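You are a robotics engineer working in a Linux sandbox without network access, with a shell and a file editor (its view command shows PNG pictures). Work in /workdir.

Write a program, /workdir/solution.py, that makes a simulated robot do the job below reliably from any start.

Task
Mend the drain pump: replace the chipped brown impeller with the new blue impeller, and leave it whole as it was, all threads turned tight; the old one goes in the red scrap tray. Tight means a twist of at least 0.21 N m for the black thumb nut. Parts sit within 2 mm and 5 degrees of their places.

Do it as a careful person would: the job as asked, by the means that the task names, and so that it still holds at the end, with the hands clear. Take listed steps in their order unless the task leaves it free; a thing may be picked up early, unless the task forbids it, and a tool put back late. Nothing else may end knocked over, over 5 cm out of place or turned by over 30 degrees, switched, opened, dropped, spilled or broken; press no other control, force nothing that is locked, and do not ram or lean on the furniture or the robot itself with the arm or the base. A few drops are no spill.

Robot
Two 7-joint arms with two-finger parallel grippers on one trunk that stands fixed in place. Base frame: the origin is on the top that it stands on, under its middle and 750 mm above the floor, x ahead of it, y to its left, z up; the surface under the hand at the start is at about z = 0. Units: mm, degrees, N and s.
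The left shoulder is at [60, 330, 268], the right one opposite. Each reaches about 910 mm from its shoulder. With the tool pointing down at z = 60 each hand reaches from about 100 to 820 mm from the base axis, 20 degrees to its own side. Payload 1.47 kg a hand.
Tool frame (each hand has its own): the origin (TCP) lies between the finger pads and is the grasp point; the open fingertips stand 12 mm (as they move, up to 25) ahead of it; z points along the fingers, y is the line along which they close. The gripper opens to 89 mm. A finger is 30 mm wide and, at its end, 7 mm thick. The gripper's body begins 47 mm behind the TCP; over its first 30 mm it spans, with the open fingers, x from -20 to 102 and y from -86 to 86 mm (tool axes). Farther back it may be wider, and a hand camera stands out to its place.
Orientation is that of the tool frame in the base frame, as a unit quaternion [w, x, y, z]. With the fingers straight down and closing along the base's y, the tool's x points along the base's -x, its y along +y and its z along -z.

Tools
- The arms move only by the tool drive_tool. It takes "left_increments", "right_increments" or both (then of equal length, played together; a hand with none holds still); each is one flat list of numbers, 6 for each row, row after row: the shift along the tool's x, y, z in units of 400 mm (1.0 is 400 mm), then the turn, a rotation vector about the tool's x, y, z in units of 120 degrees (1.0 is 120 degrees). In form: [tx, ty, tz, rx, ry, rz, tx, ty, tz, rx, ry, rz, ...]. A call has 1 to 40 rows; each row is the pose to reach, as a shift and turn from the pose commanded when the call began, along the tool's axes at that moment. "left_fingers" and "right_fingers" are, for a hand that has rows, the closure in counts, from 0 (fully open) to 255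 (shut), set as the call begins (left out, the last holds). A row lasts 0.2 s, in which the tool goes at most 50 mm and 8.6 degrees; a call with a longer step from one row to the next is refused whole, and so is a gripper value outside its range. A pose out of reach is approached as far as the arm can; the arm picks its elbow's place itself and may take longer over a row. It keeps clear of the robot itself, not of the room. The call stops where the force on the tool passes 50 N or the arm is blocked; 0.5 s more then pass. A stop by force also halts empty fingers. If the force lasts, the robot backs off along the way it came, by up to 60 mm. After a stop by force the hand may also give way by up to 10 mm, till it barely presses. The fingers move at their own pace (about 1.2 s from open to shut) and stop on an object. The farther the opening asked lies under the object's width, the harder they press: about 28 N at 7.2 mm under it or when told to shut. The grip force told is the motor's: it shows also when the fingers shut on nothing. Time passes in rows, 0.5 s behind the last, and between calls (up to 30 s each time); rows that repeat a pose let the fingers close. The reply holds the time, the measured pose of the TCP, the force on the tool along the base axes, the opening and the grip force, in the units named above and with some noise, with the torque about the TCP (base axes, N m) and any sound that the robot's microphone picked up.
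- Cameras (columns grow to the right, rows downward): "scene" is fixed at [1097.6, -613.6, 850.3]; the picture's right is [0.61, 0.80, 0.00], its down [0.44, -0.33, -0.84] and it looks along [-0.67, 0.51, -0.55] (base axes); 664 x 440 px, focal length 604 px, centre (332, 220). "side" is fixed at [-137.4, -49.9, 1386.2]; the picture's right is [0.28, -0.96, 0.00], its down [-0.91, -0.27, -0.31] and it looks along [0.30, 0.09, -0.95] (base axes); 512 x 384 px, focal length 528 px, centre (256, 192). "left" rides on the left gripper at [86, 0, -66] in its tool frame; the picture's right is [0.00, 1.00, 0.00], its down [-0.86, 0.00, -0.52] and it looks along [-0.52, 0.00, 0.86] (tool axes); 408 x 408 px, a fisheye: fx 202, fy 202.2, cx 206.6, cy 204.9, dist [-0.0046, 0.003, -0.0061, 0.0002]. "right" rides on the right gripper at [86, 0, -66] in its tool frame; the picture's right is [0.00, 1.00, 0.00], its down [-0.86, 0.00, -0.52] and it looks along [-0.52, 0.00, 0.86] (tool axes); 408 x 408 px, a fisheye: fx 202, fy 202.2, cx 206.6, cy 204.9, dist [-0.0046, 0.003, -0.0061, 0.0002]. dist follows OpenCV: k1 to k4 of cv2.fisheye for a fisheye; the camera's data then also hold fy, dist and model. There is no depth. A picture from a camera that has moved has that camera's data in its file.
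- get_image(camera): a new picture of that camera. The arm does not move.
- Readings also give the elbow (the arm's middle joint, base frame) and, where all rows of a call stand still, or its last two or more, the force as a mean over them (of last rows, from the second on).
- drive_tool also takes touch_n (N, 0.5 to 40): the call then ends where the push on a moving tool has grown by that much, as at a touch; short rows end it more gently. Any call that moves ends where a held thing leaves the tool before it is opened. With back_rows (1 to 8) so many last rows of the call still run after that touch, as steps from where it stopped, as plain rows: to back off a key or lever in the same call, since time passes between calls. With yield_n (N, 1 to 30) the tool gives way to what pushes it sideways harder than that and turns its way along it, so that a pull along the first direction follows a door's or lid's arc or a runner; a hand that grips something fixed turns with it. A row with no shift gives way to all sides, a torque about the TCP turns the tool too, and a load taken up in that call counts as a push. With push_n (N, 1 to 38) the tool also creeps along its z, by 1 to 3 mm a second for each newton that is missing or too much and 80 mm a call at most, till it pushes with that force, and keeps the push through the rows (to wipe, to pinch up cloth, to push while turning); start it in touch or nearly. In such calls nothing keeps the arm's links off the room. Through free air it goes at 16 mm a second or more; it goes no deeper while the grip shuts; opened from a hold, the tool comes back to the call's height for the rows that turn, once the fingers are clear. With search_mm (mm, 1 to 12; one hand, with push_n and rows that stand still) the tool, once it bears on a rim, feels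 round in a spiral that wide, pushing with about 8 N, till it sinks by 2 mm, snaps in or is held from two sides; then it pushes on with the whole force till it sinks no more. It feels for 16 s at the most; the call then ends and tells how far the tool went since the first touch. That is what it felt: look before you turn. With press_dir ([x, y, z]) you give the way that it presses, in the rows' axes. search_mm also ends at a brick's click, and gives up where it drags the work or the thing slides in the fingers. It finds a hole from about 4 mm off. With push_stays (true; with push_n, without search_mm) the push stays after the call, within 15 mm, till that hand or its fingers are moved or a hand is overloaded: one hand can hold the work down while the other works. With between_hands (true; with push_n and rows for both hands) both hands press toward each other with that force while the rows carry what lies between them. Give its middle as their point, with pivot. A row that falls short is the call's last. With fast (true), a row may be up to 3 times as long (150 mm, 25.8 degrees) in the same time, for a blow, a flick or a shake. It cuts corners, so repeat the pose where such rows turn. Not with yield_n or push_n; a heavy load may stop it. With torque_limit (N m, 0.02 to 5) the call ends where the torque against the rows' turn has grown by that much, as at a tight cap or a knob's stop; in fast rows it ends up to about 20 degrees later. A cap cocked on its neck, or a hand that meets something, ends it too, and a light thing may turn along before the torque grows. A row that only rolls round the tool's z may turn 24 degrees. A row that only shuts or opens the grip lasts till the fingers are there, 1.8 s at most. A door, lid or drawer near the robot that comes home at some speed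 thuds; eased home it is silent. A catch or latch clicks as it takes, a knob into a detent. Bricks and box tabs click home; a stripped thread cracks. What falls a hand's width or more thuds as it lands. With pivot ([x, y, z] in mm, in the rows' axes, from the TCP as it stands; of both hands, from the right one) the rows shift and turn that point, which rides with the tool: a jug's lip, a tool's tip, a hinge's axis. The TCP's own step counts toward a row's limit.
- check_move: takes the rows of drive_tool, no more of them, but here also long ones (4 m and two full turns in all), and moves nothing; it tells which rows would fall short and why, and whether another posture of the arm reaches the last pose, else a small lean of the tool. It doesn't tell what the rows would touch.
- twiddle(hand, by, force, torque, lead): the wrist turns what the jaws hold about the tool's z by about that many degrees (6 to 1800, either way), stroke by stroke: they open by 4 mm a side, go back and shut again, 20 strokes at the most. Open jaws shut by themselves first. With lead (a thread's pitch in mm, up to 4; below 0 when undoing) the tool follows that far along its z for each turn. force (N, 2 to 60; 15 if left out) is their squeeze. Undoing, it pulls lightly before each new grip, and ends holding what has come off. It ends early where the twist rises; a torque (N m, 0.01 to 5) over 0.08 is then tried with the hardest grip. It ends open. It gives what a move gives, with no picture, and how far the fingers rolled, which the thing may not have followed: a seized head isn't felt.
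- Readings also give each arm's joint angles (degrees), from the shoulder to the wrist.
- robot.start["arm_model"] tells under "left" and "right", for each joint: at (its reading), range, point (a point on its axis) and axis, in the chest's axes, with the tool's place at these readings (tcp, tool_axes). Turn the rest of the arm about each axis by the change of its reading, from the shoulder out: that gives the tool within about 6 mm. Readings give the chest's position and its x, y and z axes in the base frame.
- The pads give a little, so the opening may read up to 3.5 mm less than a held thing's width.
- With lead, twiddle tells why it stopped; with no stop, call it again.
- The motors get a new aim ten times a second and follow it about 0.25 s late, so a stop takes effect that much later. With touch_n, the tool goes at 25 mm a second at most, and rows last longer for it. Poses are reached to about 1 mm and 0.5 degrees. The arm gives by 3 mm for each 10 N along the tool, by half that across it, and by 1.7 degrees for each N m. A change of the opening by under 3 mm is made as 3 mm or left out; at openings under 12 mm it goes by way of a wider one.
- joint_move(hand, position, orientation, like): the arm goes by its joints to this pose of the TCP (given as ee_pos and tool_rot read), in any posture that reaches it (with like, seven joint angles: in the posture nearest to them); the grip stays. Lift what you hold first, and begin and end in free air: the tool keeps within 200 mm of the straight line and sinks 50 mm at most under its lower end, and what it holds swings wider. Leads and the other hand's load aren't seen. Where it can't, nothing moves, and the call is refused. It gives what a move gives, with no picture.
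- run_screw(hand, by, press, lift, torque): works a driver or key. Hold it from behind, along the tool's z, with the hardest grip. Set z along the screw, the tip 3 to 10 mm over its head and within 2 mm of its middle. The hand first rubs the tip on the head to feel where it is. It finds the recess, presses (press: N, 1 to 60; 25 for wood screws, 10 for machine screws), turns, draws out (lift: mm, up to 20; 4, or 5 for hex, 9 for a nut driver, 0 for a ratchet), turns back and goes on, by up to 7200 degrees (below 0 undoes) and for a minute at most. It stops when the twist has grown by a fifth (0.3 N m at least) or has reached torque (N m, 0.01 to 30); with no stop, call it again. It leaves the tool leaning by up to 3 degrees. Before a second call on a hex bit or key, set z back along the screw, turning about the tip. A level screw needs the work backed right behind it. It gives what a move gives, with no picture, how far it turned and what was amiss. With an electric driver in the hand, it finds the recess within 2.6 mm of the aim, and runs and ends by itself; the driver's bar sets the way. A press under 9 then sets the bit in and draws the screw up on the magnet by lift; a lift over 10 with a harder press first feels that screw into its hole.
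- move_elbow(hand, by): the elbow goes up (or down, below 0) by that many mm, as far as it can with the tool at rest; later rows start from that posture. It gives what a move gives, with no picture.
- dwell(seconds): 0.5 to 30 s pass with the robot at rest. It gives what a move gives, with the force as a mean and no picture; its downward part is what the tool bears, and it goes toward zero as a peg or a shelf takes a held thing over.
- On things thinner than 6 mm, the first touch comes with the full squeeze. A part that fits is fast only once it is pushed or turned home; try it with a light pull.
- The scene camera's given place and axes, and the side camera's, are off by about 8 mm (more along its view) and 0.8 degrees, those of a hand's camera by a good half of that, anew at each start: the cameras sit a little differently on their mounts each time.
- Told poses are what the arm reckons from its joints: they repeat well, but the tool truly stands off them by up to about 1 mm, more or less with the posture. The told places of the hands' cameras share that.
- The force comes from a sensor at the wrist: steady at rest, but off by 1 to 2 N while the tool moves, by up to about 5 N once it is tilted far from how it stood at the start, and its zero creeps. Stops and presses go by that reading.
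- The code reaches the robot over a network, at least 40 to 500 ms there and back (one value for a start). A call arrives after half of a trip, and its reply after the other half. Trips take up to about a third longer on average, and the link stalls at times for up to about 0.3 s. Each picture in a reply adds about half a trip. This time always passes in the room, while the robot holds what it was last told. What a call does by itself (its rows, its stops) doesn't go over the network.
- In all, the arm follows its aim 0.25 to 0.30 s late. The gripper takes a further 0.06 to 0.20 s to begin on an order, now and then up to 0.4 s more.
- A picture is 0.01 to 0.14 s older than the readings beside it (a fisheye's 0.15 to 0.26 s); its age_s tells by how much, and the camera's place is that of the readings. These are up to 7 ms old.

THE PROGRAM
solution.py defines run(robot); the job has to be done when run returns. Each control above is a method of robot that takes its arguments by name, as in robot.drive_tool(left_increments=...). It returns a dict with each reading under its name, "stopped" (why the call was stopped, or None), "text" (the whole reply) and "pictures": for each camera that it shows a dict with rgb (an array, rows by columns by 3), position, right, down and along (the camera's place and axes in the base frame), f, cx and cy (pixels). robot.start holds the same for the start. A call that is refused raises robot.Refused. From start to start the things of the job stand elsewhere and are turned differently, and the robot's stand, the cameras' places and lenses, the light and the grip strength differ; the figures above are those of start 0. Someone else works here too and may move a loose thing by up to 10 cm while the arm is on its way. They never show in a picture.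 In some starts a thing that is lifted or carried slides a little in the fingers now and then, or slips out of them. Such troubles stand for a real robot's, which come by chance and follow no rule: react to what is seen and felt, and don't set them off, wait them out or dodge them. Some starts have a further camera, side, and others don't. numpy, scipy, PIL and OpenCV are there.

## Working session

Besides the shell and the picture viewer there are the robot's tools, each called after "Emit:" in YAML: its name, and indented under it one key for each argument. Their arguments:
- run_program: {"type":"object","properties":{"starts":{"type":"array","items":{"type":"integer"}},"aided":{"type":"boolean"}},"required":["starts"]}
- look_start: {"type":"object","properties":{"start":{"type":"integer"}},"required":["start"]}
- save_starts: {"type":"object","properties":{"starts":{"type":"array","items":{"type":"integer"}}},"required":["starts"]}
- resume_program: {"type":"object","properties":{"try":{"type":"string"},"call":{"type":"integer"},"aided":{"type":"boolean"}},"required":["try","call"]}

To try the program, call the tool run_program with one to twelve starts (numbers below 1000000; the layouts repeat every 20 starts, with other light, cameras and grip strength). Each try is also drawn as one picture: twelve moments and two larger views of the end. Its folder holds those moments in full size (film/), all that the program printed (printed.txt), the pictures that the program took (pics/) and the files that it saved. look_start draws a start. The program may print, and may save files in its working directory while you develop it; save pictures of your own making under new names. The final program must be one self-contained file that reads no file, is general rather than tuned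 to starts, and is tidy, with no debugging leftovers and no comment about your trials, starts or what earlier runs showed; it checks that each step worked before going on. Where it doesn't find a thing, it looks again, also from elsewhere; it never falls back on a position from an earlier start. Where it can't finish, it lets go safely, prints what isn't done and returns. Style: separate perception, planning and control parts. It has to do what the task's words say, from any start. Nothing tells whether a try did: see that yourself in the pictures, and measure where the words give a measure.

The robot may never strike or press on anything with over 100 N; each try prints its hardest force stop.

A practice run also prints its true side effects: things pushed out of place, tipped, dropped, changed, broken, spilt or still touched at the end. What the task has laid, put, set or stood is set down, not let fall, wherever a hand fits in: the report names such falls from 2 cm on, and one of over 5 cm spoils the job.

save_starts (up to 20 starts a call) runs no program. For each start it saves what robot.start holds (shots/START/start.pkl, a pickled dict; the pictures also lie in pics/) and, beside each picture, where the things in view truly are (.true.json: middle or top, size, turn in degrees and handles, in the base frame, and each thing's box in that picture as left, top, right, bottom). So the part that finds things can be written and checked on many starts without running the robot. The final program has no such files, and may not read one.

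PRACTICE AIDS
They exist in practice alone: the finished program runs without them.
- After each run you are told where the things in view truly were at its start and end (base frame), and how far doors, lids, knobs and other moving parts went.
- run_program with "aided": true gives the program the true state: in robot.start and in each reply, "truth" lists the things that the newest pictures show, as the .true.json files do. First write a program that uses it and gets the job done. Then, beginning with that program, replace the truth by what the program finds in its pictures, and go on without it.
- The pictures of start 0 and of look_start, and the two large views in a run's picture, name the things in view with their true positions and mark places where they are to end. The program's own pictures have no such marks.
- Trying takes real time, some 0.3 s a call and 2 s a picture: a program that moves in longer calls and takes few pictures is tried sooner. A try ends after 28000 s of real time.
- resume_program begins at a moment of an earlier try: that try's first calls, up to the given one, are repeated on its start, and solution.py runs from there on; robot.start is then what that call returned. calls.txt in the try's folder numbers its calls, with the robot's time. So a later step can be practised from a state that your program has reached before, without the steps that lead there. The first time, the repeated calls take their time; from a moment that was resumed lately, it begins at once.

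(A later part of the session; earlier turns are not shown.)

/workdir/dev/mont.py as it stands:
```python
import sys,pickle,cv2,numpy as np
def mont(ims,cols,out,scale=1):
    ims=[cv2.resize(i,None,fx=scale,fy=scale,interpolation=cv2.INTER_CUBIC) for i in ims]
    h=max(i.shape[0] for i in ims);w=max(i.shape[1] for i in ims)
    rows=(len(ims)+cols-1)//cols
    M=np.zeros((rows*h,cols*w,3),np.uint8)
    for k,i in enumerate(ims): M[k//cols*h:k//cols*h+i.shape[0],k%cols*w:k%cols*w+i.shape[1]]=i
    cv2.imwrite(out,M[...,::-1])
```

```bash
cd /workdir; for s in 4 14 22 25; do echo "--- $s"; grep -E '^(!!)|left the tool' runs/014_start$s/log.txt | cut -c1-260; done; echo; grep -l "left the tool" runs/*/log.txt; sed -n '/== put the brown/,/== check that/p' runs/014_start4/log.txt | grep -v -E 'check |pic[0-9]' | cut -c1-215
```

```text
--- 4
!! #311 The pump is mended.
--- 14
#123 t566 w931 drive L1 left_fingers=255.0 -> [354.8 -179.9 99.5] y-80.3 t180.0 F [0.7, 2.4, 0.5] Tz -0.01 op 45.6 J7 173 RF [-2.1, 1.0, 30.4] row 1 (right hand): the held thing left the tool; the commanded pose is now the measured one
!! #319 The pump is mended.
--- 22
!! #320 The pump is mended.
--- 25
!! #326 The pump is mended.

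runs/009_start8/log.txt
runs/014_start0/log.txt
runs/014_start14/log.txt
== put the brown impeller in the scrap tray #106 w957
#108 t534 w963 drive L17 left_fingers=79.0 -> [225.5 -263.1 152.9] y-97.7 t179.8 F [0.5, -0.5, -0.2] Tz -0.01 op 61.2 J7 156  
  * follow_pump [225.4 -263.3 0.0] y-97.6 t0.0ag 0.87 0.1s
  * find_on_pegs brown impeller 0.1ag 0.70 0.1s
#110 t539 w968 drive L19  -> [329.7 139.8 339.8] y-145.2 t179.7 F [0.3, -0.3, -0.5] Tz -0.01 op 61.2 J7 77  
#111 t542 w970 joint R0 position=[255.15, -357.94, 289.78] like=[80.0, -45.0, -70.0, 130.0, 0.0, 92.0, 62.0] -> [254.8 -358.3 290.2] y130.3 t135.2 F [0.5, -0.8, -0.3] Tz -0.04 op 14.0 J7 78  
#113 t546 w974 drive L17  -> [329.9 139.6 340.0] y-58.3 t179.9 F [0.4, -0.3, -0.2] Tz 0.0 op 61.2 J7 157  
#114 t548 w976 drive R7  -> [223.1 -319.0 159.6] y130.4 t134.9 F [0.5, -0.9, -0.3] Tz -0.04 op 14.0 J7 74  
#115 t553 w980 drive R24 touch_n=3.5 -> [223.1 -319.0 100.6] y130.4 t134.8 F [0.2, -0.1, 0.6] Tz -0.03 op 14.0 J7 70  row 22: TOUCH
#116 t556 w984 drive R10 push_n=32.0 press_dir=[0.71, 0.0, 0.71] push_stays=1.0 -> [223.5 -319.2 100.4] y130.4 t134.1 F [-4.9, -0.7, 32.4] Tz -0.04 op 14.0 J7 70  
#118 t561 w992 drive L19 left_fingers=79.0 -> [226.0 -263.0 152.0] y-97.4 t179.8 F [0.3, -0.2, -0.5] Tz -0.01 op 61.2 J7 163 RF [-2.7, 1.4, 32.1] 
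  * follow_pump [225.4 -263.5 0.0] y-97.7 t0.0ag 0.86 0.1s
  * find_on_pegs brown impeller 0.1ag 0.74 0.1s
#120 t564 w998 drive L11 touch_n=6.0 -> [225.4 -263.4 98.2] y-97.9 t179.8 F [0.4, -0.4, -0.3] Tz 0.0 op 61.2 J7 163 RF [-2.8, 1.6, 32.2] 
#121 t566 w1001 drive L1 left_fingers=255.0 -> [225.0 -263.3 98.9] y-98.0 t180.0 F [0.4, -0.6, -0.1] Tz -0.01 op 45.6 J7 163 RF [-3.2, 1.2, 32.4] 
#122 t570 w1009 drive L20  -> [225.1 -263.9 128.7] y-98.0 t180.0 F [0.4, -0.3, -0.6] Tz -0.01 op 45.6 J7 163 RF [-3.0, 1.4, 32.5] 
#123 t572 w1011 drive L4  -> [225.0 -264.0 135.1] y-98.0 t180.0 F [0.5, 0.0, -0.8] Tz -0.01 op 45.6 J7 163 RF [-3.5, 1.1, 32.3] 
#124 t574 w1014 drive L5 touch_n=8.0 -> [225.2 -263.9 155.5] y-98.0 t180.0 F [0.4, -0.3, -0.6] Tz -0.01 op 45.6 J7 162 RF [-2.7, 1.7, 32.4] 
#125 t575 w1016 drive R2  -> [223.2 -319.4 106.7] y130.4 t134.8 F [0.3, -0.7, -0.3] Tz -0.05 op 14.0 J7 70  
#126 t578 w1019 drive R11  -> [283.5 -389.3 198.7] y130.4 t134.8 F [0.3, -0.4, -0.3] Tz -0.01 op 14.0 J7 68  
#128 t582 w1027 drive L20  -> [217.4 -98.9 59.7] y-116.9 t180.0 F [0.4, -0.6, -0.5] Tz 0.0 op 45.6 J7 139  
#129 t587 w1033 drive L20  -> [203.9 175.5 96.7] y-149.3 t179.7 F [0.2, -0.2, -0.7] Tz -0.01 op 45.6 J7 74  
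#130 t589 w1035 drive L4  -> [204.0 180.2 104.1] y-149.7 t179.7 F [0.6, -0.3, -0.6] Tz 0.0 op 45.6 J7 73  
#132 t593 w1041 drive L15  -> [262.3 214.1 105.2] y-150.3 t179.8 F [0.1, -0.4, -0.3] Tz 0.0 op 45.6 J7 60  
  * find_rectangle red[261.4 213.9 0.0] y94.8 t0.0ag 0.54 0.62 0.2s
#135 t596 w1046 drive L10  -> [261.6 213.9 50.5] y-179.8 t179.7 F [0.4, -0.4, -0.3] Tz 0.0 op 45.6 J7 34  
#136 t599 w1050 drive L16 touch_n=3.5 -> [262.2 213.9 31.1] y-179.8 t179.7 F [0.5, -0.3, -0.2] Tz -0.01 op 45.6 J7 34  row 12: TOUCH
#137 t600 w1051 drive L1 left_fingers=79.0 -> [262.1 213.9 31.0] y-179.8 t179.7 F [0.5, -0.3, -0.5] Tz -0.01 op 61.6 J7 34  
#138 t601 w1052 drive L3  -> [261.4 214.1 65.7] y-179.8 t179.7 F [0.0, -0.3, -0.4] Tz -0.01 op 61.6 J7 34  
#140 t604 w1055 drive L10  -> [202.6 178.7 90.1] y-150.2 t180.0 F [0.0, 0.0, -0.4] Tz -0.01 op 61.6 J7 71  
#142 t607 w1058 drive L7  -> [255.7 210.8 89.9] y-150.2 t180.0 F [0.2, -0.2, -0.3] Tz 0.0 op 61.6 J7 60  
  * sight_part brown impeller[[264, 215, 10]] 0.0s
  * find_part brown impeller[263.0 213.3 4.0] y90.4 t0.0ag 0.75 0.69 0.7s
#144 t611 w1062 drive L13  -> [330.0 140.1 339.7] y-145.2 t180.0 F [0.4, -0.1, -0.4] Tz 0.0 op 61.6 J7 68  
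#145 t613 w1065 drive R8  -> [283.4 -388.9 290.3] y130.5 t134.9 F [0.4, -0.8, -0.7] Tz -0.04 op 14.0 J7 72  
#146 t616 w1067 joint R0 position=[326.0, -755.0, 347.0] like=[115.0, -20.0, -172.0, 70.0, 0.0, 105.0, 0.0] -> [326.1 -754.9 347.4] y122.5 t165.1 F [0.4, -0.6, -0.4] Tz -0.01 op 14.0 J7 3  
== fit the blue impeller #146 w1067
#148 t620 w1071 drive L17  -> [155.3 -64.4 94.5] y-120.0 t179.7 F [0.3, -0.1, -0.5] Tz 0.0 op 61.6 J7 137  
#150 t623 w1074 drive L7  -> [186.3 -10.6 94.3] y-120.0 t179.9 F [0.5, -0.2, -0.5] Tz 0.0 op 61.6 J7 124  
  * sight_part blue impeller[[190, -5, 10]] 0.0s
  * find_part blue impeller[189.3 -5.4 8.0] y0.9 t0.0ag 0.77 0.73 0.6s
#153 t627 w1079 drive L13 left_fingers=79.0 -> [189.8 -5.7 72.4] y-179.0 t179.9 F [0.4, -0.1, -0.4] Tz -0.01 op 61.6 J7 66  
  * follow_part blue impeller[189.3 -5.4 8.0] y1.1 t0.0ag 0.76 0.73 0.77 0.2s
#155 t630 w1082 drive L8 touch_n=6.0 -> [189.7 -5.1 35.3] y-179.0 t179.9 F [0.6, -0.1, -0.2] Tz 0.0 op 61.6 J7 72  
#156 t632 w1085 drive L1 left_fingers=255.0 -> [189.6 -5.2 35.5] y-179.0 t179.8 F [0.5, 0.0, 0.1] Tz 0.0 op 45.6 J7 72  
  * find_in_hand blue impeller slid=False [-0.3 0.1 27.5] y180.0 t179.8 -> [-0.1 0.2 27.5] y180.0 t178.3 ag 0.73 world [189.5 -5.5 8.0] y1.1 t1.6 0.1s
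#158 t634 w1088 drive L4 touch_n=8.0 -> [189.4 -4.9 49.7] y-179.1 t179.8 F [0.5, -0.1, -0.7] Tz 0.0 op 45.6 J7 69  
#160 t639 w1095 drive L20  -> [216.3 -197.8 156.1] y-118.0 t178.6 F [0.2, -0.2, -0.6] Tz 0.0 op 45.6 J7 141  
#161 t641 w1098 drive L8  -> [225.3 -262.1 157.5] y-97.8 t178.0 F [0.2, -0.3, -0.5] Tz -0.01 op 45.6 J7 162  
  * find_in_hand blue impeller slid=True [-0.1 0.2 27.5] y-0.0 t178.3 -> [-0.1 0.0 26.7] y0.1 t178.9 ag 0.67 world [225.4 -263.1 130.8] y-97.8 t0.9 0.1s
  * follow_pump [225.4 -263.2 0.0] y-97.6 t0.0ag 0.87 0.1s
#163 t644 w1102 drive L8 touch_n=3.5 -> [225.4 -261.7 120.7] y-97.7 t178.8 F [0.6, -0.1, -0.6] Tz 0.0 op 45.6 J7 162  
  * find_in_hand blue impeller slid=True [-0.1 0.0 26.7] y0.1 t178.9 -> [-0.1 0.4 26.2] y0.1 t178.8 ag 0.69 world [225.9 -262.4 94.5] y-97.8 t0.4 0.1s
  * follow_pump [225.6 -263.3 0.0] y-97.5 t0.0ag 0.79 0.1s
#165 t645 w1105 drive L2  -> [225.6 -262.2 118.7] y-97.2 t178.7 F [0.3, -0.2, -0.6] Tz 0.0 op 45.6 J7 163  
#166 t646 w1107 drive L2  -> [224.4 -262.8 117.7] y-97.2 t178.7 F [0.2, 0.0, -0.8] Tz 0.0 op 45.6 J7 163  
#167 t647 w1108 drive L2  -> [225.4 -262.5 118.6] y-97.7 t179.2 F [0.4, 0.1, -0.5] Tz 0.0 op 45.6 J7 162  
#168 t652 w1115 drive L25 touch_n=16.0 -> [225.6 -262.2 108.4] y-97.7 t179.2 F [0.4, 0.0, 0.1] Tz -0.01 op 45.6 J7 162  row 20: TOUCH
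#169 t653 w1116 drive L1 left_fingers=79.0 -> [225.6 -262.2 108.3] y-97.7 t179.2 F [0.5, -0.1, -0.3] Tz -0.01 op 61.6 J7 162  
#170 t654 w1117 drive L3  -> [225.9 -261.3 143.4] y-97.8 t179.2 F [0.3, -0.1, -0.6] Tz 0.0 op 61.6 J7 162  
#172 t656 w1120 drive L6 left_fingers=79.0 -> [226.0 -262.9 151.8] y-97.8 t179.8 F [0.6, -0.2, -0.6] Tz 0.0 op 61.6 J7 161  
  * follow_pump [225.3 -263.1 0.0] y-97.7 t0.0ag 0.84 0.1s
  * find_on_pegs blue impeller 9.7ag 0.71 0.1s
#174 t659 w1122 drive L1 left_fingers=255.0 -> [226.0 -262.9 151.6] y-97.8 t179.8 F [0.6, -0.5, -0.6] Tz 0.0 op 0.0 J7 161  
#175 t660 w1124 drive L3  -> [224.6 -263.4 132.4] y-97.8 t179.9 F [0.6, -0.1, -0.3] Tz 0.0 op 0.0 J7 162  
#176 t661 w1125 drive L2  -> [226.0 -262.6 132.8] y-97.8 t179.9 F [0.7, -0.2, -0.5] Tz 0.0 op 0.0 J7 162  
#177 t662 w1126 drive L2  -> [225.9 -262.7 133.0] y-97.8 t179.8 F [0.5, -0.4, -0.1] Tz 0.0 op 0.0 J7 162  
#178 t664 w1129 drive L13 touch_n=3.5 -> [225.1 -264.1 124.2] y-97.8 t179.9 F [0.5, 0.1, 0.1] Tz 0.0 op 0.0 J7 162  row 7: TOUCH
#179 t667 w1135 drive L10 push_n=38.0 -> [225.4 -265.6 115.3] y-97.9 t179.9 F [-3.9, 17.9, 37.3] Tz -0.01 op 0.0 J7 162  
#180 t668 w1138 drive L3  -> [225.4 -263.4 119.1] y-97.9 t179.9 F [0.4, -0.2, -0.6] Tz 0.0 op 0.0 J7 162  
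#182 t670 w1140 drive L6 left_fingers=79.0 -> [224.9 -262.9 152.4] y-97.4 t179.8 F [0.5, -0.2, -0.6] Tz 0.0 op 61.2 J7 162  
  * follow_pump [225.3 -263.2 0.0] y-97.6 t0.0ag 0.85 0.1s
  * find_on_pegs blue impeller 0.4ag 0.77 0.1s
== put the cover back #183 w1141
#185 t675 w1145 drive L16  -> [323.3 -203.7 107.8] y-179.5 t179.8 F [0.3, -0.4, -0.4] Tz -0.01 op 61.2 J7 74  
#187 t677 w1148 drive L7  -> [390.2 -202.4 107.6] y-179.9 t179.8 F [0.3, -0.2, -0.6] Tz 0.0 op 61.2 J7 68  
  * sight_part cover[[412, -206, 30]] 0.1s
  * find_part cover[390.8 -203.6 0.0] y-64.1 t0.0ag 0.77 0.69 1.7s
#190 t682 w1154 drive L9 left_fingers=127.0 -> [390.7 -203.5 100.7] y-154.3 t179.8 F [0.6, -0.1, -0.4] Tz 0.0 op 44.0 J7 92  
  * follow_part cover[390.7 -203.6 0.0] y-64.1 t0.0ag 0.76 0.69 0.69 0.2s
#192 t685 w1157 drive L8 touch_n=6.0 -> [391.0 -203.4 61.5] y-154.5 t179.7 F [0.3, -0.3, -0.3] Tz 0.0 op 44.0 J7 93  
#193 t686 w1159 drive L1 left_fingers=255.0 -> [391.1 -203.5 62.0] y-153.9 t179.8 F [0.5, -0.2, -0.4] Tz 0.0 op 28.8 J7 93  
  * find_in_hand cover slid=False [-0.6 0.0 62.0] y-89.7 t179.8 -> [-0.7 0.1 62.0] y-89.5 t179.9 ag 0.69 world [390.6 -203.8 -0.0] y-64.4 t0.1 0.1s
#195 t688 w1162 drive L4 touch_n=8.0 -> [390.6 -203.9 76.8] y-153.9 t179.8 F [0.5, -0.3, -1.1] Tz -0.01 op 28.8 J7 93  
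#197 t693 w1168 drive L20  -> [226.4 -263.3 192.4] y172.8 t179.9 F [0.4, -0.4, -0.9] Tz 0.0 op 28.8 J7 76  
#198 t694 w1169 drive L2  -> [226.5 -263.3 192.2] y172.9 t179.9 F [0.3, -0.2, -0.9] Tz 0.0 op 28.8 J7 76  
  * find_in_hand cover slid=True [-0.7 0.1 62.0] y-89.5 t179.9 -> [-0.7 0.5 61.9] y-89.6 t179.5 ag 0.74 world [225.9 -263.7 130.3] y-97.5 t0.4 0.1s
  * follow_pump [225.6 -263.3 0.0] y-97.6 t0.0ag 0.82 0.1s
#200 t695 w1172 drive L2 touch_n=3.5 -> [226.1 -263.4 185.5] y172.9 t179.9 F [0.4, -0.3, -1.0] Tz 0.0 op 28.8 J7 76  
  * find_in_hand cover slid=True [-0.7 0.5 61.9] y-89.6 t179.5 -> [-0.7 0.3 61.7] y-89.7 t179.6 ag 0.76 world [225.5 -263.6 123.8] y-97.4 t0.3 0.1s
  * follow_pump [225.3 -263.5 0.0] y-97.7 t0.0ag 0.80 0.1s
#202 t697 w1175 drive L2  -> [225.8 -263.2 183.3] y172.9 t179.9 F [0.2, -0.1, -0.6] Tz 0.0 op 28.8 J7 77  
#203 t705 w1188 drive L39 touch_n=8.0 -> [225.9 -263.6 133.6] y172.8 t179.9 F [0.0, 0.8, 4.3] Tz -0.06 op 28.8 J7 78  
#204 t707 w1191 drive L1 left_fingers=127.0 -> [225.9 -263.5 133.5] y172.9 t179.9 F [0.6, -0.3, -0.5] Tz 0.0 op 45.2 J7 78  
#205 t708 w1192 drive L3  -> [225.0 -263.4 165.6] y172.8 t179.9 F [0.6, -0.2, -0.7] Tz 0.0 op 45.2 J7 77  
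#207 t710 w1194 drive L6 left_fingers=127.0 -> [225.4 -263.7 171.8] y172.4 t179.9 F [0.7, -0.3, -0.4] Tz 0.0 op 45.2 J7 76  
  * follow_pump [225.3 -263.3 0.0] y-97.8 t0.0ag 0.76 0.1s
  * find_on_pegs cover -0.4ag 0.70 0.1s
== screw on the first thumb nut #208 w1194
#210 t714 w1197 drive L11  -> [239.3 -93.8 80.7] y150.2 t179.8 F [0.3, -0.4, -0.4] Tz 0.0 op 45.2 J7 45  
#212 t716 w1200 drive L7  -> [290.5 -124.1 85.9] y149.8 t179.8 F [0.7, -0.2, -0.4] Tz 0.0 op 45.2 J7 43  
  * sight_part thumb nut[[300, -129, 14]] 0.1s
  * find_part thumb nut[299.9 -128.8 0.0] y0.9 t0.0ag 0.60 0.60 0.3s
#215 t719 w1204 drive L9 left_fingers=132.0 -> [300.4 -128.6 66.2] y-179.3 t179.6 F [0.2, -0.3, -0.4] Tz 0.01 op 42.0 J7 72  
  * follow_part thumb nut[300.0 -129.0 0.0] y2.3 t0.0ag 0.60 0.60 0.57 0.2s
#217 t722 w1207 drive L8 touch_n=6.0 -> [300.2 -128.7 28.4] y-177.7 t179.7 F [0.7, -0.5, -0.4] Tz 0.0 op 42.0 J7 75  
#218 t724 w1209 drive L1 left_fingers=255.0 -> [299.5 -128.7 28.1] y-177.7 t179.7 F [0.5, -0.6, -0.4] Tz 0.0 op 26.8 J7 75  
  * find_in_hand thumb nut slid=False [0.5 0.2 28.1] y-180.0 t179.7 -> [0.7 0.4 28.1] y-180.0 t178.9 ag 0.71 world [300.1 -129.1 0.0] y2.3 t0.9 0.1s
#220 t725 w1212 drive L4 touch_n=8.0 -> [299.8 -129.0 43.2] y-177.7 t179.7 F [0.6, -0.4, -0.6] Tz -0.01 op 26.8 J7 74  
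#222 t730 w1220 drive L20  -> [237.4 -269.5 162.2] y-140.0 t179.2 F [0.2, -0.5, -0.3] Tz -0.01 op 26.8 J7 119  
#223 t732 w1223 drive L7  -> [217.9 -315.0 158.0] y-127.8 t178.9 F [0.3, -0.4, -0.4] Tz 0.0 op 26.0 J7 133  
  * find_in_hand thumb nut slid=True [0.7 0.4 28.1] y-30.0 t178.9 -> [0.7 0.3 27.5] y-30.0 t179.1 ag 0.86 world [218.4 -315.2 130.5] y-97.8 t0.6 0.1s
  * follow_pump [225.6 -263.8 0.0] y-97.6 t0.0ag 0.72 0.1s
#225 t734 w1226 drive L2 touch_n=3.5 -> [218.0 -315.2 150.2] y-127.3 t179.2 F [0.4, -0.2, -0.7] Tz 0.0 op 26.0 J7 133  
  * find_in_hand thumb nut slid=True [0.7 0.3 27.5] y-30.0 t179.1 -> [0.7 1.5 25.5] y-30.0 t178.7 ag 0.82 world [219.4 -315.9 124.7] y-97.3 t0.5 0.1s
  * follow_pump [225.7 -264.8 0.0] y-97.6 t0.0ag 0.64 0.1s
#227 t735 w1229 drive L2  -> [217.6 -315.7 147.6] y-127.3 t178.6 F [0.4, -0.5, -0.7] Tz 0.0 op 26.0 J7 133  
#228 t737 w1234 drive L21 touch_n=6.0 -> [217.8 -316.3 145.7] y-127.3 t178.7 F [0.8, 0.1, 0.5] Tz 0.0 op 26.0 J7 133  row 7: TOUCH
#229 t744 w1254 drive L10 push_n=8.0 search_mm=3.0 -> [218.3 -314.2 139.8] y-127.6 t178.3 F [0.2, -0.5, 0.6] Tz 0.0 op 26.0 J7 133  the left tool went since the first touch: [0.4, 2.2, -6.3] | row 10: it sank and be
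#230 t745 w1256 drive L1 left_fingers=132.0 -> [218.3 -314.2 139.7] y-127.6 t178.3 F [0.5, -0.2, -0.1] Tz 0.0 op 42.8 J7 133  
#231 t747 w1257 drive L3  -> [218.7 -313.6 174.5] y-127.6 t178.3 F [0.4, -0.6, -0.5] Tz -0.01 op 42.8 J7 132  
#233 t749 w1259 drive L6 left_fingers=132.0 -> [218.8 -315.5 179.9] y-127.6 t179.9 F [0.3, -0.4, -0.2] Tz 0.0 op 42.8 J7 133  
  * follow_pump [225.3 -263.8 0.0] y-97.7 t0.0ag 0.69 0.1s
  * find_on_pegs thumb nut 5.7ag 0.66 0.1s
#235 t752 w1262 drive L9 touch_n=6.0 -> [218.5 -315.4 139.8] y-127.6 t179.9 F [0.6, -0.2, -0.3] Tz 0.0 op 42.8 J7 133  
#236 t816 w1379 twidd L0 by=1800.0 force=20.0 lead=1.0 torque=0.32 -> [218.5 -314.3 136.9] y52.3 t179.5 F [0.5, -0.4, -0.2] Tz 0.0 op 39.2 J7 -39  fingers rolled: 1080.0 | strokes: 7
#237 t818 w1380 drive L3  -> [218.2 -314.2 161.7] y52.3 t179.5 F [0.7, -0.1, -0.3] Tz -0.01 op 39.2 J7 -40  
#239 t822 w1385 drive L20 left_fingers=132.0 -> [217.9 -315.2 170.3] y-176.6 t179.7 F [0.5, -0.4, -0.3] Tz 0.0 op 42.8 J7 82  
#240 t825 w1387 drive L10 left_fingers=132.0 -> [218.3 -315.1 177.4] y-127.5 t179.6 F [0.4, -0.5, -0.4] Tz 0.0 op 43.2 J7 129  
  * follow_pump [225.6 -263.4 0.0] y-97.7 t0.0ag 0.72 0.1s
  * find_on_pegs thumb nut 2.7ag 0.71 0.1s
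#242 t828 w1390 drive L9 touch_n=6.0 -> [218.3 -314.7 137.0] y-127.5 t179.6 F [0.5, -0.3, -0.3] Tz 0.0 op 43.2 J7 129  
#243 t893 w1515 twidd L0 by=1800.0 force=20.0 lead=1.0 torque=0.32 -> [218.1 -314.6 133.3] y52.5 t179.3 F [0.6, -0.4, -0.2] Tz 0.0 op 38.8 J7 -40  fingers rolled: 1080.0 | strokes: 7
#244 t894 w1517 drive L3  -> [218.7 -314.5 158.4] y52.5 t179.3 F [0.5, -0.3, -0.4] Tz 0.0 op 38.8 J7 -40  
#246 t899 w1521 drive L20 left_fingers=132.0 -> [219.1 -314.7 166.0] y-176.7 t179.6 F [0.6, -0.4, -0.6] Tz 0.0 op 42.8 J7 82  
#247 t902 w1523 drive L10 left_fingers=132.0 -> [218.6 -314.7 174.8] y-128.0 t179.7 F [0.5, -0.2, -0.2] Tz 0.01 op 42.8 J7 128  
  * follow_pump [225.5 -263.4 0.0] y-97.7 t0.0ag 0.71 0.1s
  * find_on_pegs thumb nut -0.3ag 0.70 0.1s
#249 t905 w1526 drive L9 touch_n=6.0 -> [218.5 -314.8 133.6] y-128.0 t179.7 F [0.7, -0.3, -0.2] Tz 0.0 op 42.8 J7 128  
#250 t917 w1552 twidd L0 by=1800.0 force=20.0 lead=1.0 torque=0.32 -> [218.2 -314.3 133.1] y-143.2 t179.8 F [0.8, -0.3, -0.3] Tz 0.0 op 38.8 J7 113  fingers rolled: 10.0 | strokes: 2 | stopped: the twist at the wris
#251 t918 w1554 drive L3  -> [218.5 -313.9 158.2] y-143.2 t179.8 F [0.5, -0.3, -0.4] Tz 0.0 op 38.8 J7 113  
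#253 t921 w1555 drive L8 left_fingers=132.0 -> [218.1 -315.1 172.0] y-127.8 t179.9 F [0.8, -0.5, -0.4] Tz 0.0 op 42.8 J7 128  
  * follow_pump [225.4 -263.4 0.0] y-97.8 t0.0ag 0.70 0.1s
  * find_on_pegs thumb nut -0.1ag 0.67 0.1s
== screw on the second thumb nut #254 w1556
#256 t925 w1560 drive L13  -> [170.9 -113.5 80.8] y-179.9 t179.8 F [0.8, -0.4, -0.4] Tz 0.0 op 42.8 J7 77  
#258 t927 w1562 drive L7  -> [229.1 -113.8 86.0] y-179.9 t179.8 F [0.7, -0.3, -0.3] Tz 0.0 op 42.8 J7 70  
  * sight_part thumb nut[[239, -113, 10]] 0.1s
  * find_part thumb nut[239.8 -113.9 0.0] y-4.5 t0.0ag 0.63 0.58 0.3s
#261 t930 w1566 drive L9 left_fingers=132.0 -> [239.4 -113.8 65.6] y-154.6 t179.7 F [0.7, -0.7, -0.1] Tz 0.0 op 42.8 J7 94  
  * follow_part thumb nut[240.0 -113.8 0.0] y-9.5 t0.0ag 0.62 0.58 0.59 0.1s
#263 t932 w1567 drive L2  -> [239.9 -113.4 66.0] y-159.7 t179.9 F [0.9, -0.4, -0.2] Tz 0.0 op 42.8 J7 89  
#264 t934 w1569 drive L8 touch_n=6.0 -> [240.1 -114.3 28.2] y-159.6 t179.8 F [0.4, -0.3, -0.2] Tz 0.0 op 42.8 J7 90  
#265 t935 w1571 drive L1 left_fingers=255.0 -> [240.0 -114.3 28.3] y-159.6 t179.9 F [0.6, -0.3, 0.1] Tz 0.0 op 28.1 J7 90  
  * find_in_hand thumb nut slid=False [0.2 -0.4 28.3] y-150.1 t179.9 -> [0.2 0.7 28.3] y-150.1 t178.4 ag 0.69 world [240.4 -114.9 -0.0] y-9.5 t1.5 0.1s
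#267 t937 w1573 drive L4 touch_n=8.0 -> [240.2 -113.9 43.4] y-159.6 t179.9 F [0.9, -0.4, -0.5] Tz 0.0 op 28.1 J7 89  
#269 t942 w1579 drive L18  -> [233.4 -205.9 158.2] y172.2 t178.5 F [0.7, -0.3, -0.4] Tz 0.01 op 28.1 J7 67  
  * find_in_hand thumb nut slid=True [0.2 0.7 28.3] y-90.1 t178.4 -> [0.2 0.4 28.3] y-90.1 t178.8 ag 0.85 world [233.3 -205.6 129.9] y-97.7 t1.0 0.1s
  * follow_pump [225.0 -263.6 0.0] y-97.9 t0.0ag 0.72 0.1s
#271 t943 w1582 drive L2 touch_n=3.5 -> [233.5 -205.9 152.9] y172.1 t178.8 F [1.0, -0.2, -0.3] Tz 0.0 op 28.1 J7 66  
  * find_in_hand thumb nut slid=True [0.2 0.4 28.3] y-90.1 t178.8 -> [0.2 0.3 28.6] y-90.1 t179.1 ag 0.84 world [233.1 -206.0 124.3] y-97.8 t0.3 0.1s
  * follow_pump [225.0 -263.4 0.0] y-97.9 t0.0ag 0.71 0.1s
#273 t945 w1585 drive L2  -> [233.6 -206.2 150.4] y172.1 t178.8 F [0.7, -0.1, -0.3] Tz 0.0 op 28.1 J7 66  
#274 t947 w1588 drive L20 touch_n=6.0 -> [233.4 -205.9 145.1] y172.1 t178.8 F [0.8, -0.1, -0.4] Tz 0.0 op 28.1 J7 66  row 10: TOUCH
#275 t955 w1616 drive L10 push_n=8.0 search_mm=3.0 -> [233.5 -203.4 139.0] y170.5 t178.3 F [-0.2, 0.4, 0.0] Tz 0.0 op 28.1 J7 64  the left tool went since the first touch: [0.5, 1.9, -0.8] | row 10: it sank and bear
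#276 t957 w1618 drive L1 left_fingers=132.0 -> [233.5 -203.4 139.0] y170.5 t178.3 F [0.9, -0.3, -0.3] Tz 0.0 op 42.8 J7 64  
#277 t958 w1619 drive L3  -> [234.4 -203.3 174.2] y170.5 t178.3 F [0.6, -0.2, -0.2] Tz 0.0 op 42.8 J7 63  
#279 t960 w1620 drive L6 left_fingers=132.0 -> [232.6 -205.9 177.2] y172.3 t179.8 F [0.7, -0.2, -0.2] Tz 0.0 op 42.8 J7 67  
  * follow_pump [227.0 -261.8 0.0] y-96.2 t0.0ag 0.75 0.1s
  * find_on_pegs thumb nut 6.2ag 0.67 0.1s
#281 t963 w1623 drive L8 touch_n=6.0 -> [233.4 -204.1 140.3] y173.8 t179.5 F [0.8, -0.3, -0.2] Tz 0.0 op 42.8 J7 69  
#282 t1028 w1726 twidd L0 by=1800.0 force=20.0 lead=1.0 torque=0.32 -> [233.1 -203.0 137.5] y-76.4 t178.9 F [0.6, -0.7, -0.3] Tz 0.0 op 41.6 J7 -162  fingers rolled: 1150.0 | strokes: 7
#283 t1029 w1727 drive L3  -> [233.3 -202.7 162.7] y-76.4 t178.9 F [0.6, -0.3, -0.2] Tz -0.01 op 41.6 J7 -163  
#292 t1035 w1738 drive L20 left_fingers=132.0 -> [233.6 -203.4 169.8] y62.8 t179.6 F [0.7, -0.1, -0.2] Tz 0.0 op 41.6 J7 -34  
#293 t1038 w1739 drive L8 left_fingers=132.0 -> [233.4 -203.5 177.7] y98.9 t179.6 F [0.8, -0.1, -0.4] Tz 0.01 op 41.6 J7 -1  
  * follow_pump [227.1 -261.6 0.0] y-96.3 t0.0ag 0.70 0.1s
  * find_on_pegs thumb nut 2.9ag 0.61 0.0s
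#295 t1040 w1742 drive L9 touch_n=6.0 -> [233.5 -204.1 136.9] y98.9 t179.6 F [0.9, -0.1, -0.4] Tz 0.01 op 41.6 J7 0  
#296 t1114 w1872 twidd L0 by=1800.0 force=20.0 lead=1.0 torque=0.32 -> [234.2 -203.5 133.1] y0.9 t178.9 F [0.8, -0.1, -0.5] Tz 0.0 op 42.0 J7 -90  fingers rolled: 1041.0 | strokes: 8 | stopped: the twist at the wris
#297 t1115 w1874 drive L3  -> [234.0 -203.6 158.8] y0.9 t178.8 F [0.8, 0.0, -0.6] Tz 0.0 op 42.0 J7 -91  
#299 t1120 w1877 drive L20 left_fingers=132.0 -> [233.4 -203.7 166.8] y140.5 t179.7 F [0.9, 0.0, -0.5] Tz 0.0 op 42.0 J7 38  
#300 t1122 w1879 drive L8 left_fingers=132.0 -> [232.6 -203.5 175.1] y173.7 t179.8 F [0.7, -0.1, -0.3] Tz 0.0 op 42.0 J7 70  
  * follow_pump [227.3 -261.8 0.0] y-96.3 t0.0ag 0.74 0.1s
  * find_on_pegs thumb nut 0.5ag 0.70 0.1s
```

```bash
cd /workdir; ls runs; grep -l -i -E "left the tool|slipped" runs/*/*.txt; grep -n -B8 -A3 "left the tool" runs/009_start8/log.txt | cut -c1-250; sed -n '/== put the brown/,$p' runs/014_start8/log.txt | grep -v -E 'check ' | cut -c1-260 | head -40
```

```text
002_start0
003_start0
004_start0
005_start1
005_start17
005_start7
005_start8
006_start8
007_start4
007_start8
008_start4
008_start7
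008_start8
009_start0
009_start14
009_start22
009_start25
009_start4
009_start8
010_start0
010_start4
010_start8
011_start4
011_start8
012_start0
012_start1
012_start2
012_start3
012_start4
012_start5
013_start0
013_start14
013_start22
013_start25
013_start4
013_start8
014_start0
014_start14
014_start22
014_start25
014_start4
014_start8
runs/009_start8/log.txt
runs/014_start0/log.txt
runs/014_start0/printed.txt
runs/014_start14/log.txt
55-closed #198 t 766.1 w1314 [133.5, -114.1, 160.9] yaw 131.0 tilt -0.2 0.1 F [0.7, 0.0, -0.3] T [0.0, 0.09, 0.01] op 0.0 22.6 J7 48.0 
56- pump motor [136, -3, 87] -83 0; lue impeller [226, -145, 10] -154 0; pump cover [317, -246, 26] -141 0; ck thumb nut [191, -48, 17] -22 0; ck thumb nut [236, -86, 17] 19 0; own impeller [136, -3, 110] -83 3
57-CALL cover over 206
58-coverin 173.2:[0.8, 0.2, -0.6] 173.1:[0.8, 0.1, -0.4] 174.5:[0.9, 0.1, -0.6] 174.3:[0.9, 0.0, -0.4] 174.6:[0.8, 0.0, -0.6] 175.3:[0.8, 0.1, -0.6] 175.3:[1.1, 0.1, -0.6] 174.2:[0.8, 0.0, -0.5] 174.2:[0.9, 0.0, -0.5] 173.1:[1.0, 0.0, -0.5] 173.3:[1.
59- pump motor [136, -3, 87] -83 0; lue impeller [226, -145, 10] -154 0; pump cover [317, -246, 26] -141 0; ck thumb nut [191, -48, 17] -22 0; ck thumb nut [236, -86, 17] 19 0; own impeller [136, -3, 110] -83 3
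60-stops so far: 2, the hardest at 91 N
61- #229 t 812.8 w1374 [172.4, -135.8, 166.4] yaw -161.5 tilt -5.2 -3.2 F [0.9, 0.1, -0.5] T [-0.02, 0.12, 0.0] op 0.0 22.8 J7 124.2 
62-cover released pump motor [136, -3, 87] -83 0; lue impeller [226, -145, 10] -154 0; pump cover [317, -246, 26] -141 0; ck thumb nut [191, -48, 17] -22 0; ck thumb nut [236, -86, 17] 19 0; own impeller [136, -3, 110] -83 3
63:closed #239 t 826.6 w1397 [191.8, -55.5, 109.1] yaw -170.4 tilt 1.0 0.7 F [1.3, 0.1, 0.1] T [-0.03, 0.14, 0.01] op 0.0 22.9 J7 114.5 stopped in row 1 (left hand): the held thing left the tool; 
64- ck thumb nut [213, -120, 17] -7 0; ck thumb nut [268, -145, 17] 35 0
65-CALL nut over 247
66-nutin 148.8:[1.2, 0.0, -0.5] 147.7:[1.2, -0.1, -0.6] 146.7:[1.1, 0.0, -0.4] 145.8:[1.1, 0.0, -0.5] 144.7:[1.0, 0.0, -0.5] 143.5:[1.0, 0.0, -0.5] 142.5:[1.0, 0.0, -0.4] 141.5:[1.1, -0.2, -0.5] 140.4:[1.2, -0.2, -0.5] 139.4:[1.1, -0.3, -0.5] 138.3:[
== put the brown impeller in the scrap tray #116 w1136
#118 t662 w1140 drive L11 left_fingers=79.0 -> [161.9 -150.2 152.2] y-141.5 t179.9 F [0.8, 0.1, -0.3] Tz 0.0 op 60.9 J7 119  
#119 pic25 motor 161,-151,59 -141 0; blue 213,33,18 53 0; cover 292,-243,26 -143 0; nut 221,104,17 -142 0; nut 266,-45,9 -45 0; brown 161,-151,82 -141 0
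  * follow_pump [161.2 -150.3 0.0] y-141.4 t0.0ag 0.85 0.1s
  * find_on_pegs brown impeller 0.1ag 0.70 0.1s
#120 t667 w1145 drive L17  -> [330.5 140.0 340.0] y-145.0 t179.7 F [0.9, -0.1, -0.4] Tz 0.0 op 60.9 J7 71  
#121 t670 w1148 joint R0 position=[262.31, -123.42, 289.78] like=[80.0, -45.0, -70.0, 130.0, 0.0, 92.0, 62.0] -> [262.0 -122.9 289.4] y170.8 t135.0 F [1.8, -0.9, -0.3] Tz -0.02 op 13.6 J7 55  
#123 t675 w1152 drive L20  -> [330.5 139.9 339.9] y81.2 t179.8 F [0.9, 0.1, -0.3] Tz 0.01 op 60.9 J7 -49  
#124 t676 w1154 drive L3  -> [330.5 139.9 339.8] y81.4 t179.9 F [0.9, 0.1, -0.3] Tz 0.01 op 60.9 J7 -49  
#125 t679 w1156 drive R7  -> [213.8 -115.6 160.7] y170.3 t135.1 F [1.8, -0.3, -0.3] Tz 0.04 op 13.6 J7 47  
#126 t684 w1160 drive R24 touch_n=3.5 -> [214.1 -115.6 100.5] y170.2 t135.1 F [1.7, -0.6, 0.6] Tz 0.04 op 13.9 J7 40  row 22: TOUCH
#127 t688 w1166 drive R10 push_n=32.0 press_dir=[0.71, 0.0, 0.71] push_stays=1.0 -> [215.5 -112.3 100.2] y170.5 t134.3 F [-1.9, -0.7, 31.3] Tz 0.1 op 13.6 J7 40  
#129 t691 w1172 drive L17 left_fingers=79.0 -> [234.2 -38.5 151.4] y56.4 t177.6 F [2.8, 4.4, 2.8] Tz 0.13 op 61.5 J7 -55 RF [1.9, -4.4, 1.7] stops so far: 1, the hardest at 53 N | row 13 (right hand): the force on the tool passed its limit at 53 N (the reading
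!! #129 Trying to put the brown impeller in the scrap tray: the left hand didn't get where it should (stopped in row 13 (right hand): the force on the tool passed its limit at 53 N (the readings are from after the stop) (hand on the other arm); the commanded p
#130 t693 w1175 drive L5  -> [234.1 -38.0 151.1] y56.1 t177.8 F [3.4, 5.1, 2.5] Tz 0.17 op 61.5 J7 -55 RF [1.3, -5.5, 2.3] stops so far: 1, the hardest at 53 N
#131 t694 w1177 drive L1 left_fingers=57.0 -> [233.8 -37.6 149.2] y55.8 t177.8 F [2.5, 6.2, 0.5] Tz 0.17 op 68.7 J7 -56 RF [0.7, -5.6, 2.6] stops so far: 1, the hardest at 53 N
#132 t697 w1181 drive L11 touch_n=12.0 -> [234.5 -38.3 201.0] y55.6 t178.2 F [0.8, 0.2, -0.6] Tz 0.01 op 68.3 J7 -55 RF [1.6, 1.1, 2.2] stops so far: 1, the hardest at 53 N
#133 t699 w1183 drive R2  -> [213.6 -118.2 114.8] y170.4 t134.2 F [1.3, -0.3, -0.6] Tz 0.03 op 13.6 J7 40  stops so far: 1, the hardest at 53 N
#134 t702 w1185 drive R11  -> [305.4 -135.4 205.6] y170.3 t134.2 F [1.4, -0.2, -0.5] Tz 0.03 op 13.6 J7 41  stops so far: 1, the hardest at 53 N
#135 t707 w1189 drive L20  -> [319.3 116.4 198.4] y-166.1 t178.8 F [0.5, 0.0, -0.2] Tz 0.01 op 68.3 J7 57  stops so far: 1, the hardest at 53 N
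#136 t709 w1191 drive L7  -> [333.4 139.5 336.7] y-145.7 t179.5 F [0.7, 0.3, -0.5] Tz 0.0 op 68.3 J7 74  stops so far: 1, the hardest at 53 N
#137 t710 w1193 drive L3  -> [330.8 140.0 340.0] y-145.2 t179.8 F [0.9, 0.3, -0.5] Tz 0.01 op 68.3 J7 75  stops so far: 1, the hardest at 53 N
#138 t713 w1195 drive R8  -> [305.2 -135.0 290.3] y170.4 t134.2 F [1.5, -0.5, -0.6] Tz -0.01 op 13.6 J7 45  stops so far: 1, the hardest at 53 N
#139 t715 w1197 joint R0 position=[326.0, -755.0, 347.0] like=[115.0, -20.0, -172.0, 70.0, 0.0, 105.0, 0.0] -> [325.1 -755.8 347.2] y122.2 t164.9 F [0.8, -0.7, -1.1] Tz 0.04 op 13.6 J7 3  stops so far: 1, the hardest at 53 N
#140 t720 w1201 drive L20  -> [310.1 -22.5 310.5] y74.9 t179.9 F [0.9, 0.2, -0.3] Tz 0.02 op 68.3 J7 -47  stops so far: 1, the hardest at 53 N
#141 t724 w1204 drive L13  -> [299.6 -109.5 310.6] y-0.2 t179.6 F [0.9, 0.3, -0.3] Tz 0.0 op 68.3 J7 -120  stops so far: 1, the hardest at 53 N
#142 pic26 motor 161,-151,59 -141 0; blue 213,33,18 53 0; cover 292,-243,26 -143 0; nut 221,104,17 -142 0; nut 266,-45,9 -45 0; brown 161,-151,82 -141 0
#143 t727 w1208 drive L11  -> [299.7 130.0 310.3] y-0.2 t179.6 F [0.7, 0.0, -0.3] Tz 0.0 op 68.3 J7 -125  stops so far: 1, the hardest at 53 N
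#144 pic27 motor 161,-151,59 -141 0; blue 213,33,18 53 0; cover 292,-243,26 -143 0; nut 221,104,17 -142 0; nut 266,-45,9 -45 0; brown 161,-151,82 -141 0
  * find_pump [161.1 -151.1 0.0] y-141.5 t0.0ag 0.86 0.71 2.7s
  * find_rectangle wood[234.2 106.2 0.0] y93.2 t0.0ag 0.76 0.85 0.1s
  * find_rectangle red[216.4 296.2 0.0] y93.5 t0.0ag 0.70 0.52 0.1s
#147 t736 w1219 drive L16 left_fingers=79.0 -> [161.3 -151.0 152.1] y38.5 t179.9 F [0.9, 0.3, -0.4] Tz 0.0 op 61.5 J7 -64  stops so far: 1, the hardest at 53 N
#148 pic28 motor 161,-151,59 -141 0; blue 213,33,18 53 0; cover 292,-243,26 -143 0; nut 221,104,17 -142 0; nut 266,-45,9 -45 0; brown 161,-151,82 -141 0
  * follow_pump [161.3 -151.0 0.0] y-141.5 t0.0ag 0.88 0.1s
  * find_on_pegs brown impeller 0.0ag 0.73 0.1s
#149 t741 w1225 drive L20  -> [295.0 80.4 151.5] y178.4 t179.8 F [0.6, 0.3, -0.4] Tz 0.01 op 61.5 J7 51  stops so far: 1, the hardest at 53 N
#150 t744 w1227 drive L9  -> [329.9 139.7 340.3] y-145.3 t179.9 F [0.7, 0.2, -0.4] Tz 0.01 op 61.5 J7 77  stops so far: 1, the hardest at 53 N
#151 t747 w1230 joint R0 position=[262.52, -124.27, 289.78] like=[80.0, -45.0, -70.0, 130.0, 0.0, 92.0, 62.0] -> [262.0 -123.7 289.3] y170.5 t135.0 F [1.4, -0.5, -0.2] Tz 0.0 op 13.6 J7 55  stops so far: 1, the hardest at 53 N
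#153 t752 w1234 drive L20  -> [329.8 139.7 340.5] y81.5 t179.9 F [0.7, 0.2, -0.3] Tz 0.0 op 61.5 J7 -40  stops so far: 1, the hardest at 53 N
```

View /workdir/runs/014_start8/film.png

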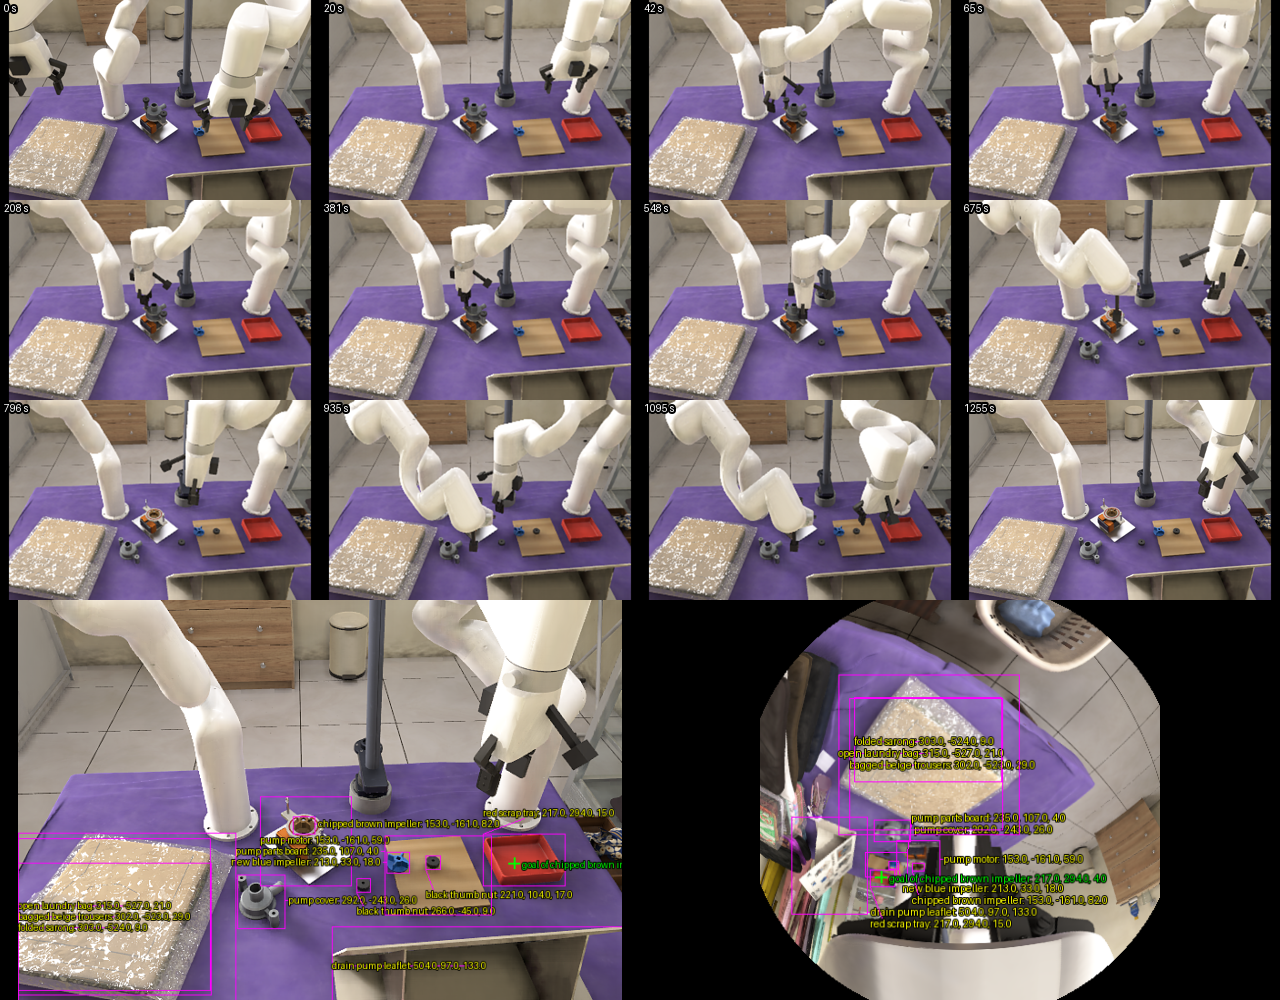

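```bash
cd /workdir; cp -r src src_014; cat dev/ed.py; cat dev/P.py; cat dev/t7.py; sed -n '/^def agreement/,/^def calibrate/p' src/c_fit.py
```

```text
def sub(p,*pairs):
    p='/workdir/'+p; s=open(p).read()
    for a,b in zip(pairs[::2],pairs[1::2]):
        assert s.count(a)==1,(p,a,s.count(a)); s=s.replace(a,b)
    open(p,'w').write(s)
def cut(p,a,b,new):
    p='/workdir/'+p; s=open(p).read(); assert s.count(a)==1,(a,s.count(a)); i=s.index(a); j=s.index(b,i+1) if b else len(s)
    open(p,'w').write(s[:i]+new+s[j:])
import sys,glob,pickle,os,time,json
exec(compile(''.join(open(f).read() for f in sorted(glob.glob('/workdir/src/[a-h]_*.py'))),'src','exec'))
from mont import mont
np.set_printoptions(precision=2,suppress=True,linewidth=200)
def load(run): return [s for s in pickle.load(open(f'/workdir/runs/{run}/shots.pkl','rb')) if s['cam']=='left']
def toolpose(r,h='left'):
    T=shift(*r[h+'_ee_pos']); T[:3,:3]=Rotation.from_quat(np.roll(r[h+'_tool_rot'],-1)).as_matrix(); return T
def mkview(s,mount):
    v=View(s['pic'],toolpose(s['read']),s['read']['left_opening'],mount); v.rgb=np.ascontiguousarray(s['pic']['rgb']); return v
def th(s,name): return [t for t in (s['truth'] or []) if name in t['name'] and 'centre' in t]
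def overlay(view,shape,pose,k=4,half=None,col=(0,255,0)):
    im=cv2.resize(view.rgb,None,fx=k,fy=k,interpolation=cv2.INTER_CUBIC)
    _,px,n=view.model_edges(shape,pose)
    for p in px: cv2.circle(im,tuple(np.rint((p+0.5)*k-0.5).astype(int).tolist()),1,col,-1)
    if half:
        c=((px.min(0)+px.max(0))/2) if len(px) else np.array([204,204]); c=np.clip(c,half,408-half).astype(int)
        im=im[(c[1]-half)*k:(c[1]+half)*k,(c[0]-half)*k:(c[0]+half)*k]
    return im
def whole(nuts=(0,1)):
    s=PUMP.plus(COVER,shift(z=DECK_Z))
    for i in nuts: s=s.plus(NUT,shift(STUD_XS[i],0,SLEEVE_Z))
    return s
MOUNTS={'0':[-0.9,-2.77,-3.61,-0.07,0.35,0.39],'4':[4.83,2.66,3.73,0.02,0.27,0.06],'8':[1.27,3.08,3.24,0.34,-0.12,-0.12],'14':[-0.13,0.33,-3.45,-0.2,0.1,-0.22],'22':[2.74,4.39,-5.11,0.05,0.07,0.06],'25':[-0.6,6.61,3.82,-0.41,0.29,0.16]}
def starttruth(k):
    T={}
    for f in glob.glob(f'/workdir/shots/{k}/pics/*.true.json'):
        d=json.load(open(f)); d=d if isinstance(d,list) else d.get('things',d)
        for t in d: T.setdefault(t['name'],t)
    return T
from P import *
# offline test of planning on recorded survey + truth
def mapim(H): 
    im=cv2.applyColorMap(np.uint8(np.clip(H,0,255)),cv2.COLORMAP_TURBO)[...,::-1]; return cv2.resize(np.ascontiguousarray(im[::-1,::-1][30:260,90:350]),None,fx=2,fy=2,interpolation=cv2.INTER_NEAREST)
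def px(p): i,j=cells(np.array(p)); return int((439-j-90)*2),int((299-i-30)*2)
ims=[]
for k in ('0','4','8','14','22','25'):
    S=load('009_start'+k); mount=np.array(MOUNTS[k]); sc=Scene()
    V=[mkview(s,mount) for s in S if s['tag'] in('over','pump')]
    t=time.time(); sc.pump=find_pump(V[:1],sc.pump_shape()); sc.board=find_rectangle(V[:1],BOARD,'wood',.6); sc.tray=find_rectangle(V[:1],TRAY,'red',.45)
    sc.note_open_table(V); t1=time.time()
    b=th(S[0],'blue')[0]; sc.new.pose=standing(*b['centre'][:2],8,b['yaw'])
    out=[]
    for part in (*sc.nuts,sc.cover):
        g=grips_on_pump(sc,part,usual_grips(part.kind)); tool=sc.pose_of(part)@inverse(g[0]); part.mounted=False
        P=list(islice(parking_places(sc,part.kind,g[0],attitude_of(inverse(g[0]))),3))
        skin=np.r_[hand_skin(27),apply(g[0],part.kind.shape.skin(6))]
        R=route(shift(z=50)@tool,wrist_roll(tool),shift(z=20)@P[0],Terrain(np.maximum(sc.heights()+10,33)),skin,18,0)
        assert max(rows_needed(a,b,18) for a,b in zip(R,R[1:]))<1.01
        part.pose=P[0]@g[0]
        out.append((len(g),part.pose[:3,3].round(),round(wrist_roll(P[0])),len(R),len(grips_on_table(sc,part)),len(viewpoints(sc,part,sc.middle_of(part),70,hand_skin(43)))))
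    print(k,'%.1f %.1f'%(t1-t,time.time()-t1),out,len(grips_on_pump(sc,sc.old,usual_grips(OLD_IMPELLER))),len(grips_on_table(sc,sc.new)),len(tray_places(sc,OLD_IMPELLER,grip_of(OLD_IMPELLER,0),attitude_of(inverse(grip_of(OLD_IMPELLER,0))))))
    im=mapim(sc.heights()); h=holds(sc)[0][0]
    for q in apply(h,hand_skin(13))[::12]: cv2.circle(im,px(q),1,(255,255,255),-1)
    ims.append(im)
print([np.round(r[:3,3]).tolist() for r in R])
mont(ims,3,'/workdir/v/m.png')
def agreement(views, shape, pose):
    """The share of a shape's visible edges that the pictures bear out."""
    support, count = 0.0, 10.0
    for view in views:
        points, pixels, normals = view.model_edges(shape, pose)
        if len(points):
            offset, clarity = view.nearest_edges(pixels, normals, 2.5)
            support += (clarity * np.exp(-(offset / 1.2) ** 2)).sum()
            count += len(points)
    return support / count


def edge_count(views, shape, pose):
    return sum(len(view.model_edges(shape, pose)[0]) for view in views)


def colour_share(views, kind, pose):
    """The share of a part's outline that is filled with its colour."""
    points = apply(pose, kind.shape.skin(6))
    points += 0.15 * (apply(pose, kind.middle * Z) - points)
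    values = np.concatenate([view.sample(view.mask(kind.colour), points) for view in views])
    return np.nansum(values) / (np.isfinite(values).sum() + 5)


def calibrate(views, shape, pose):
```

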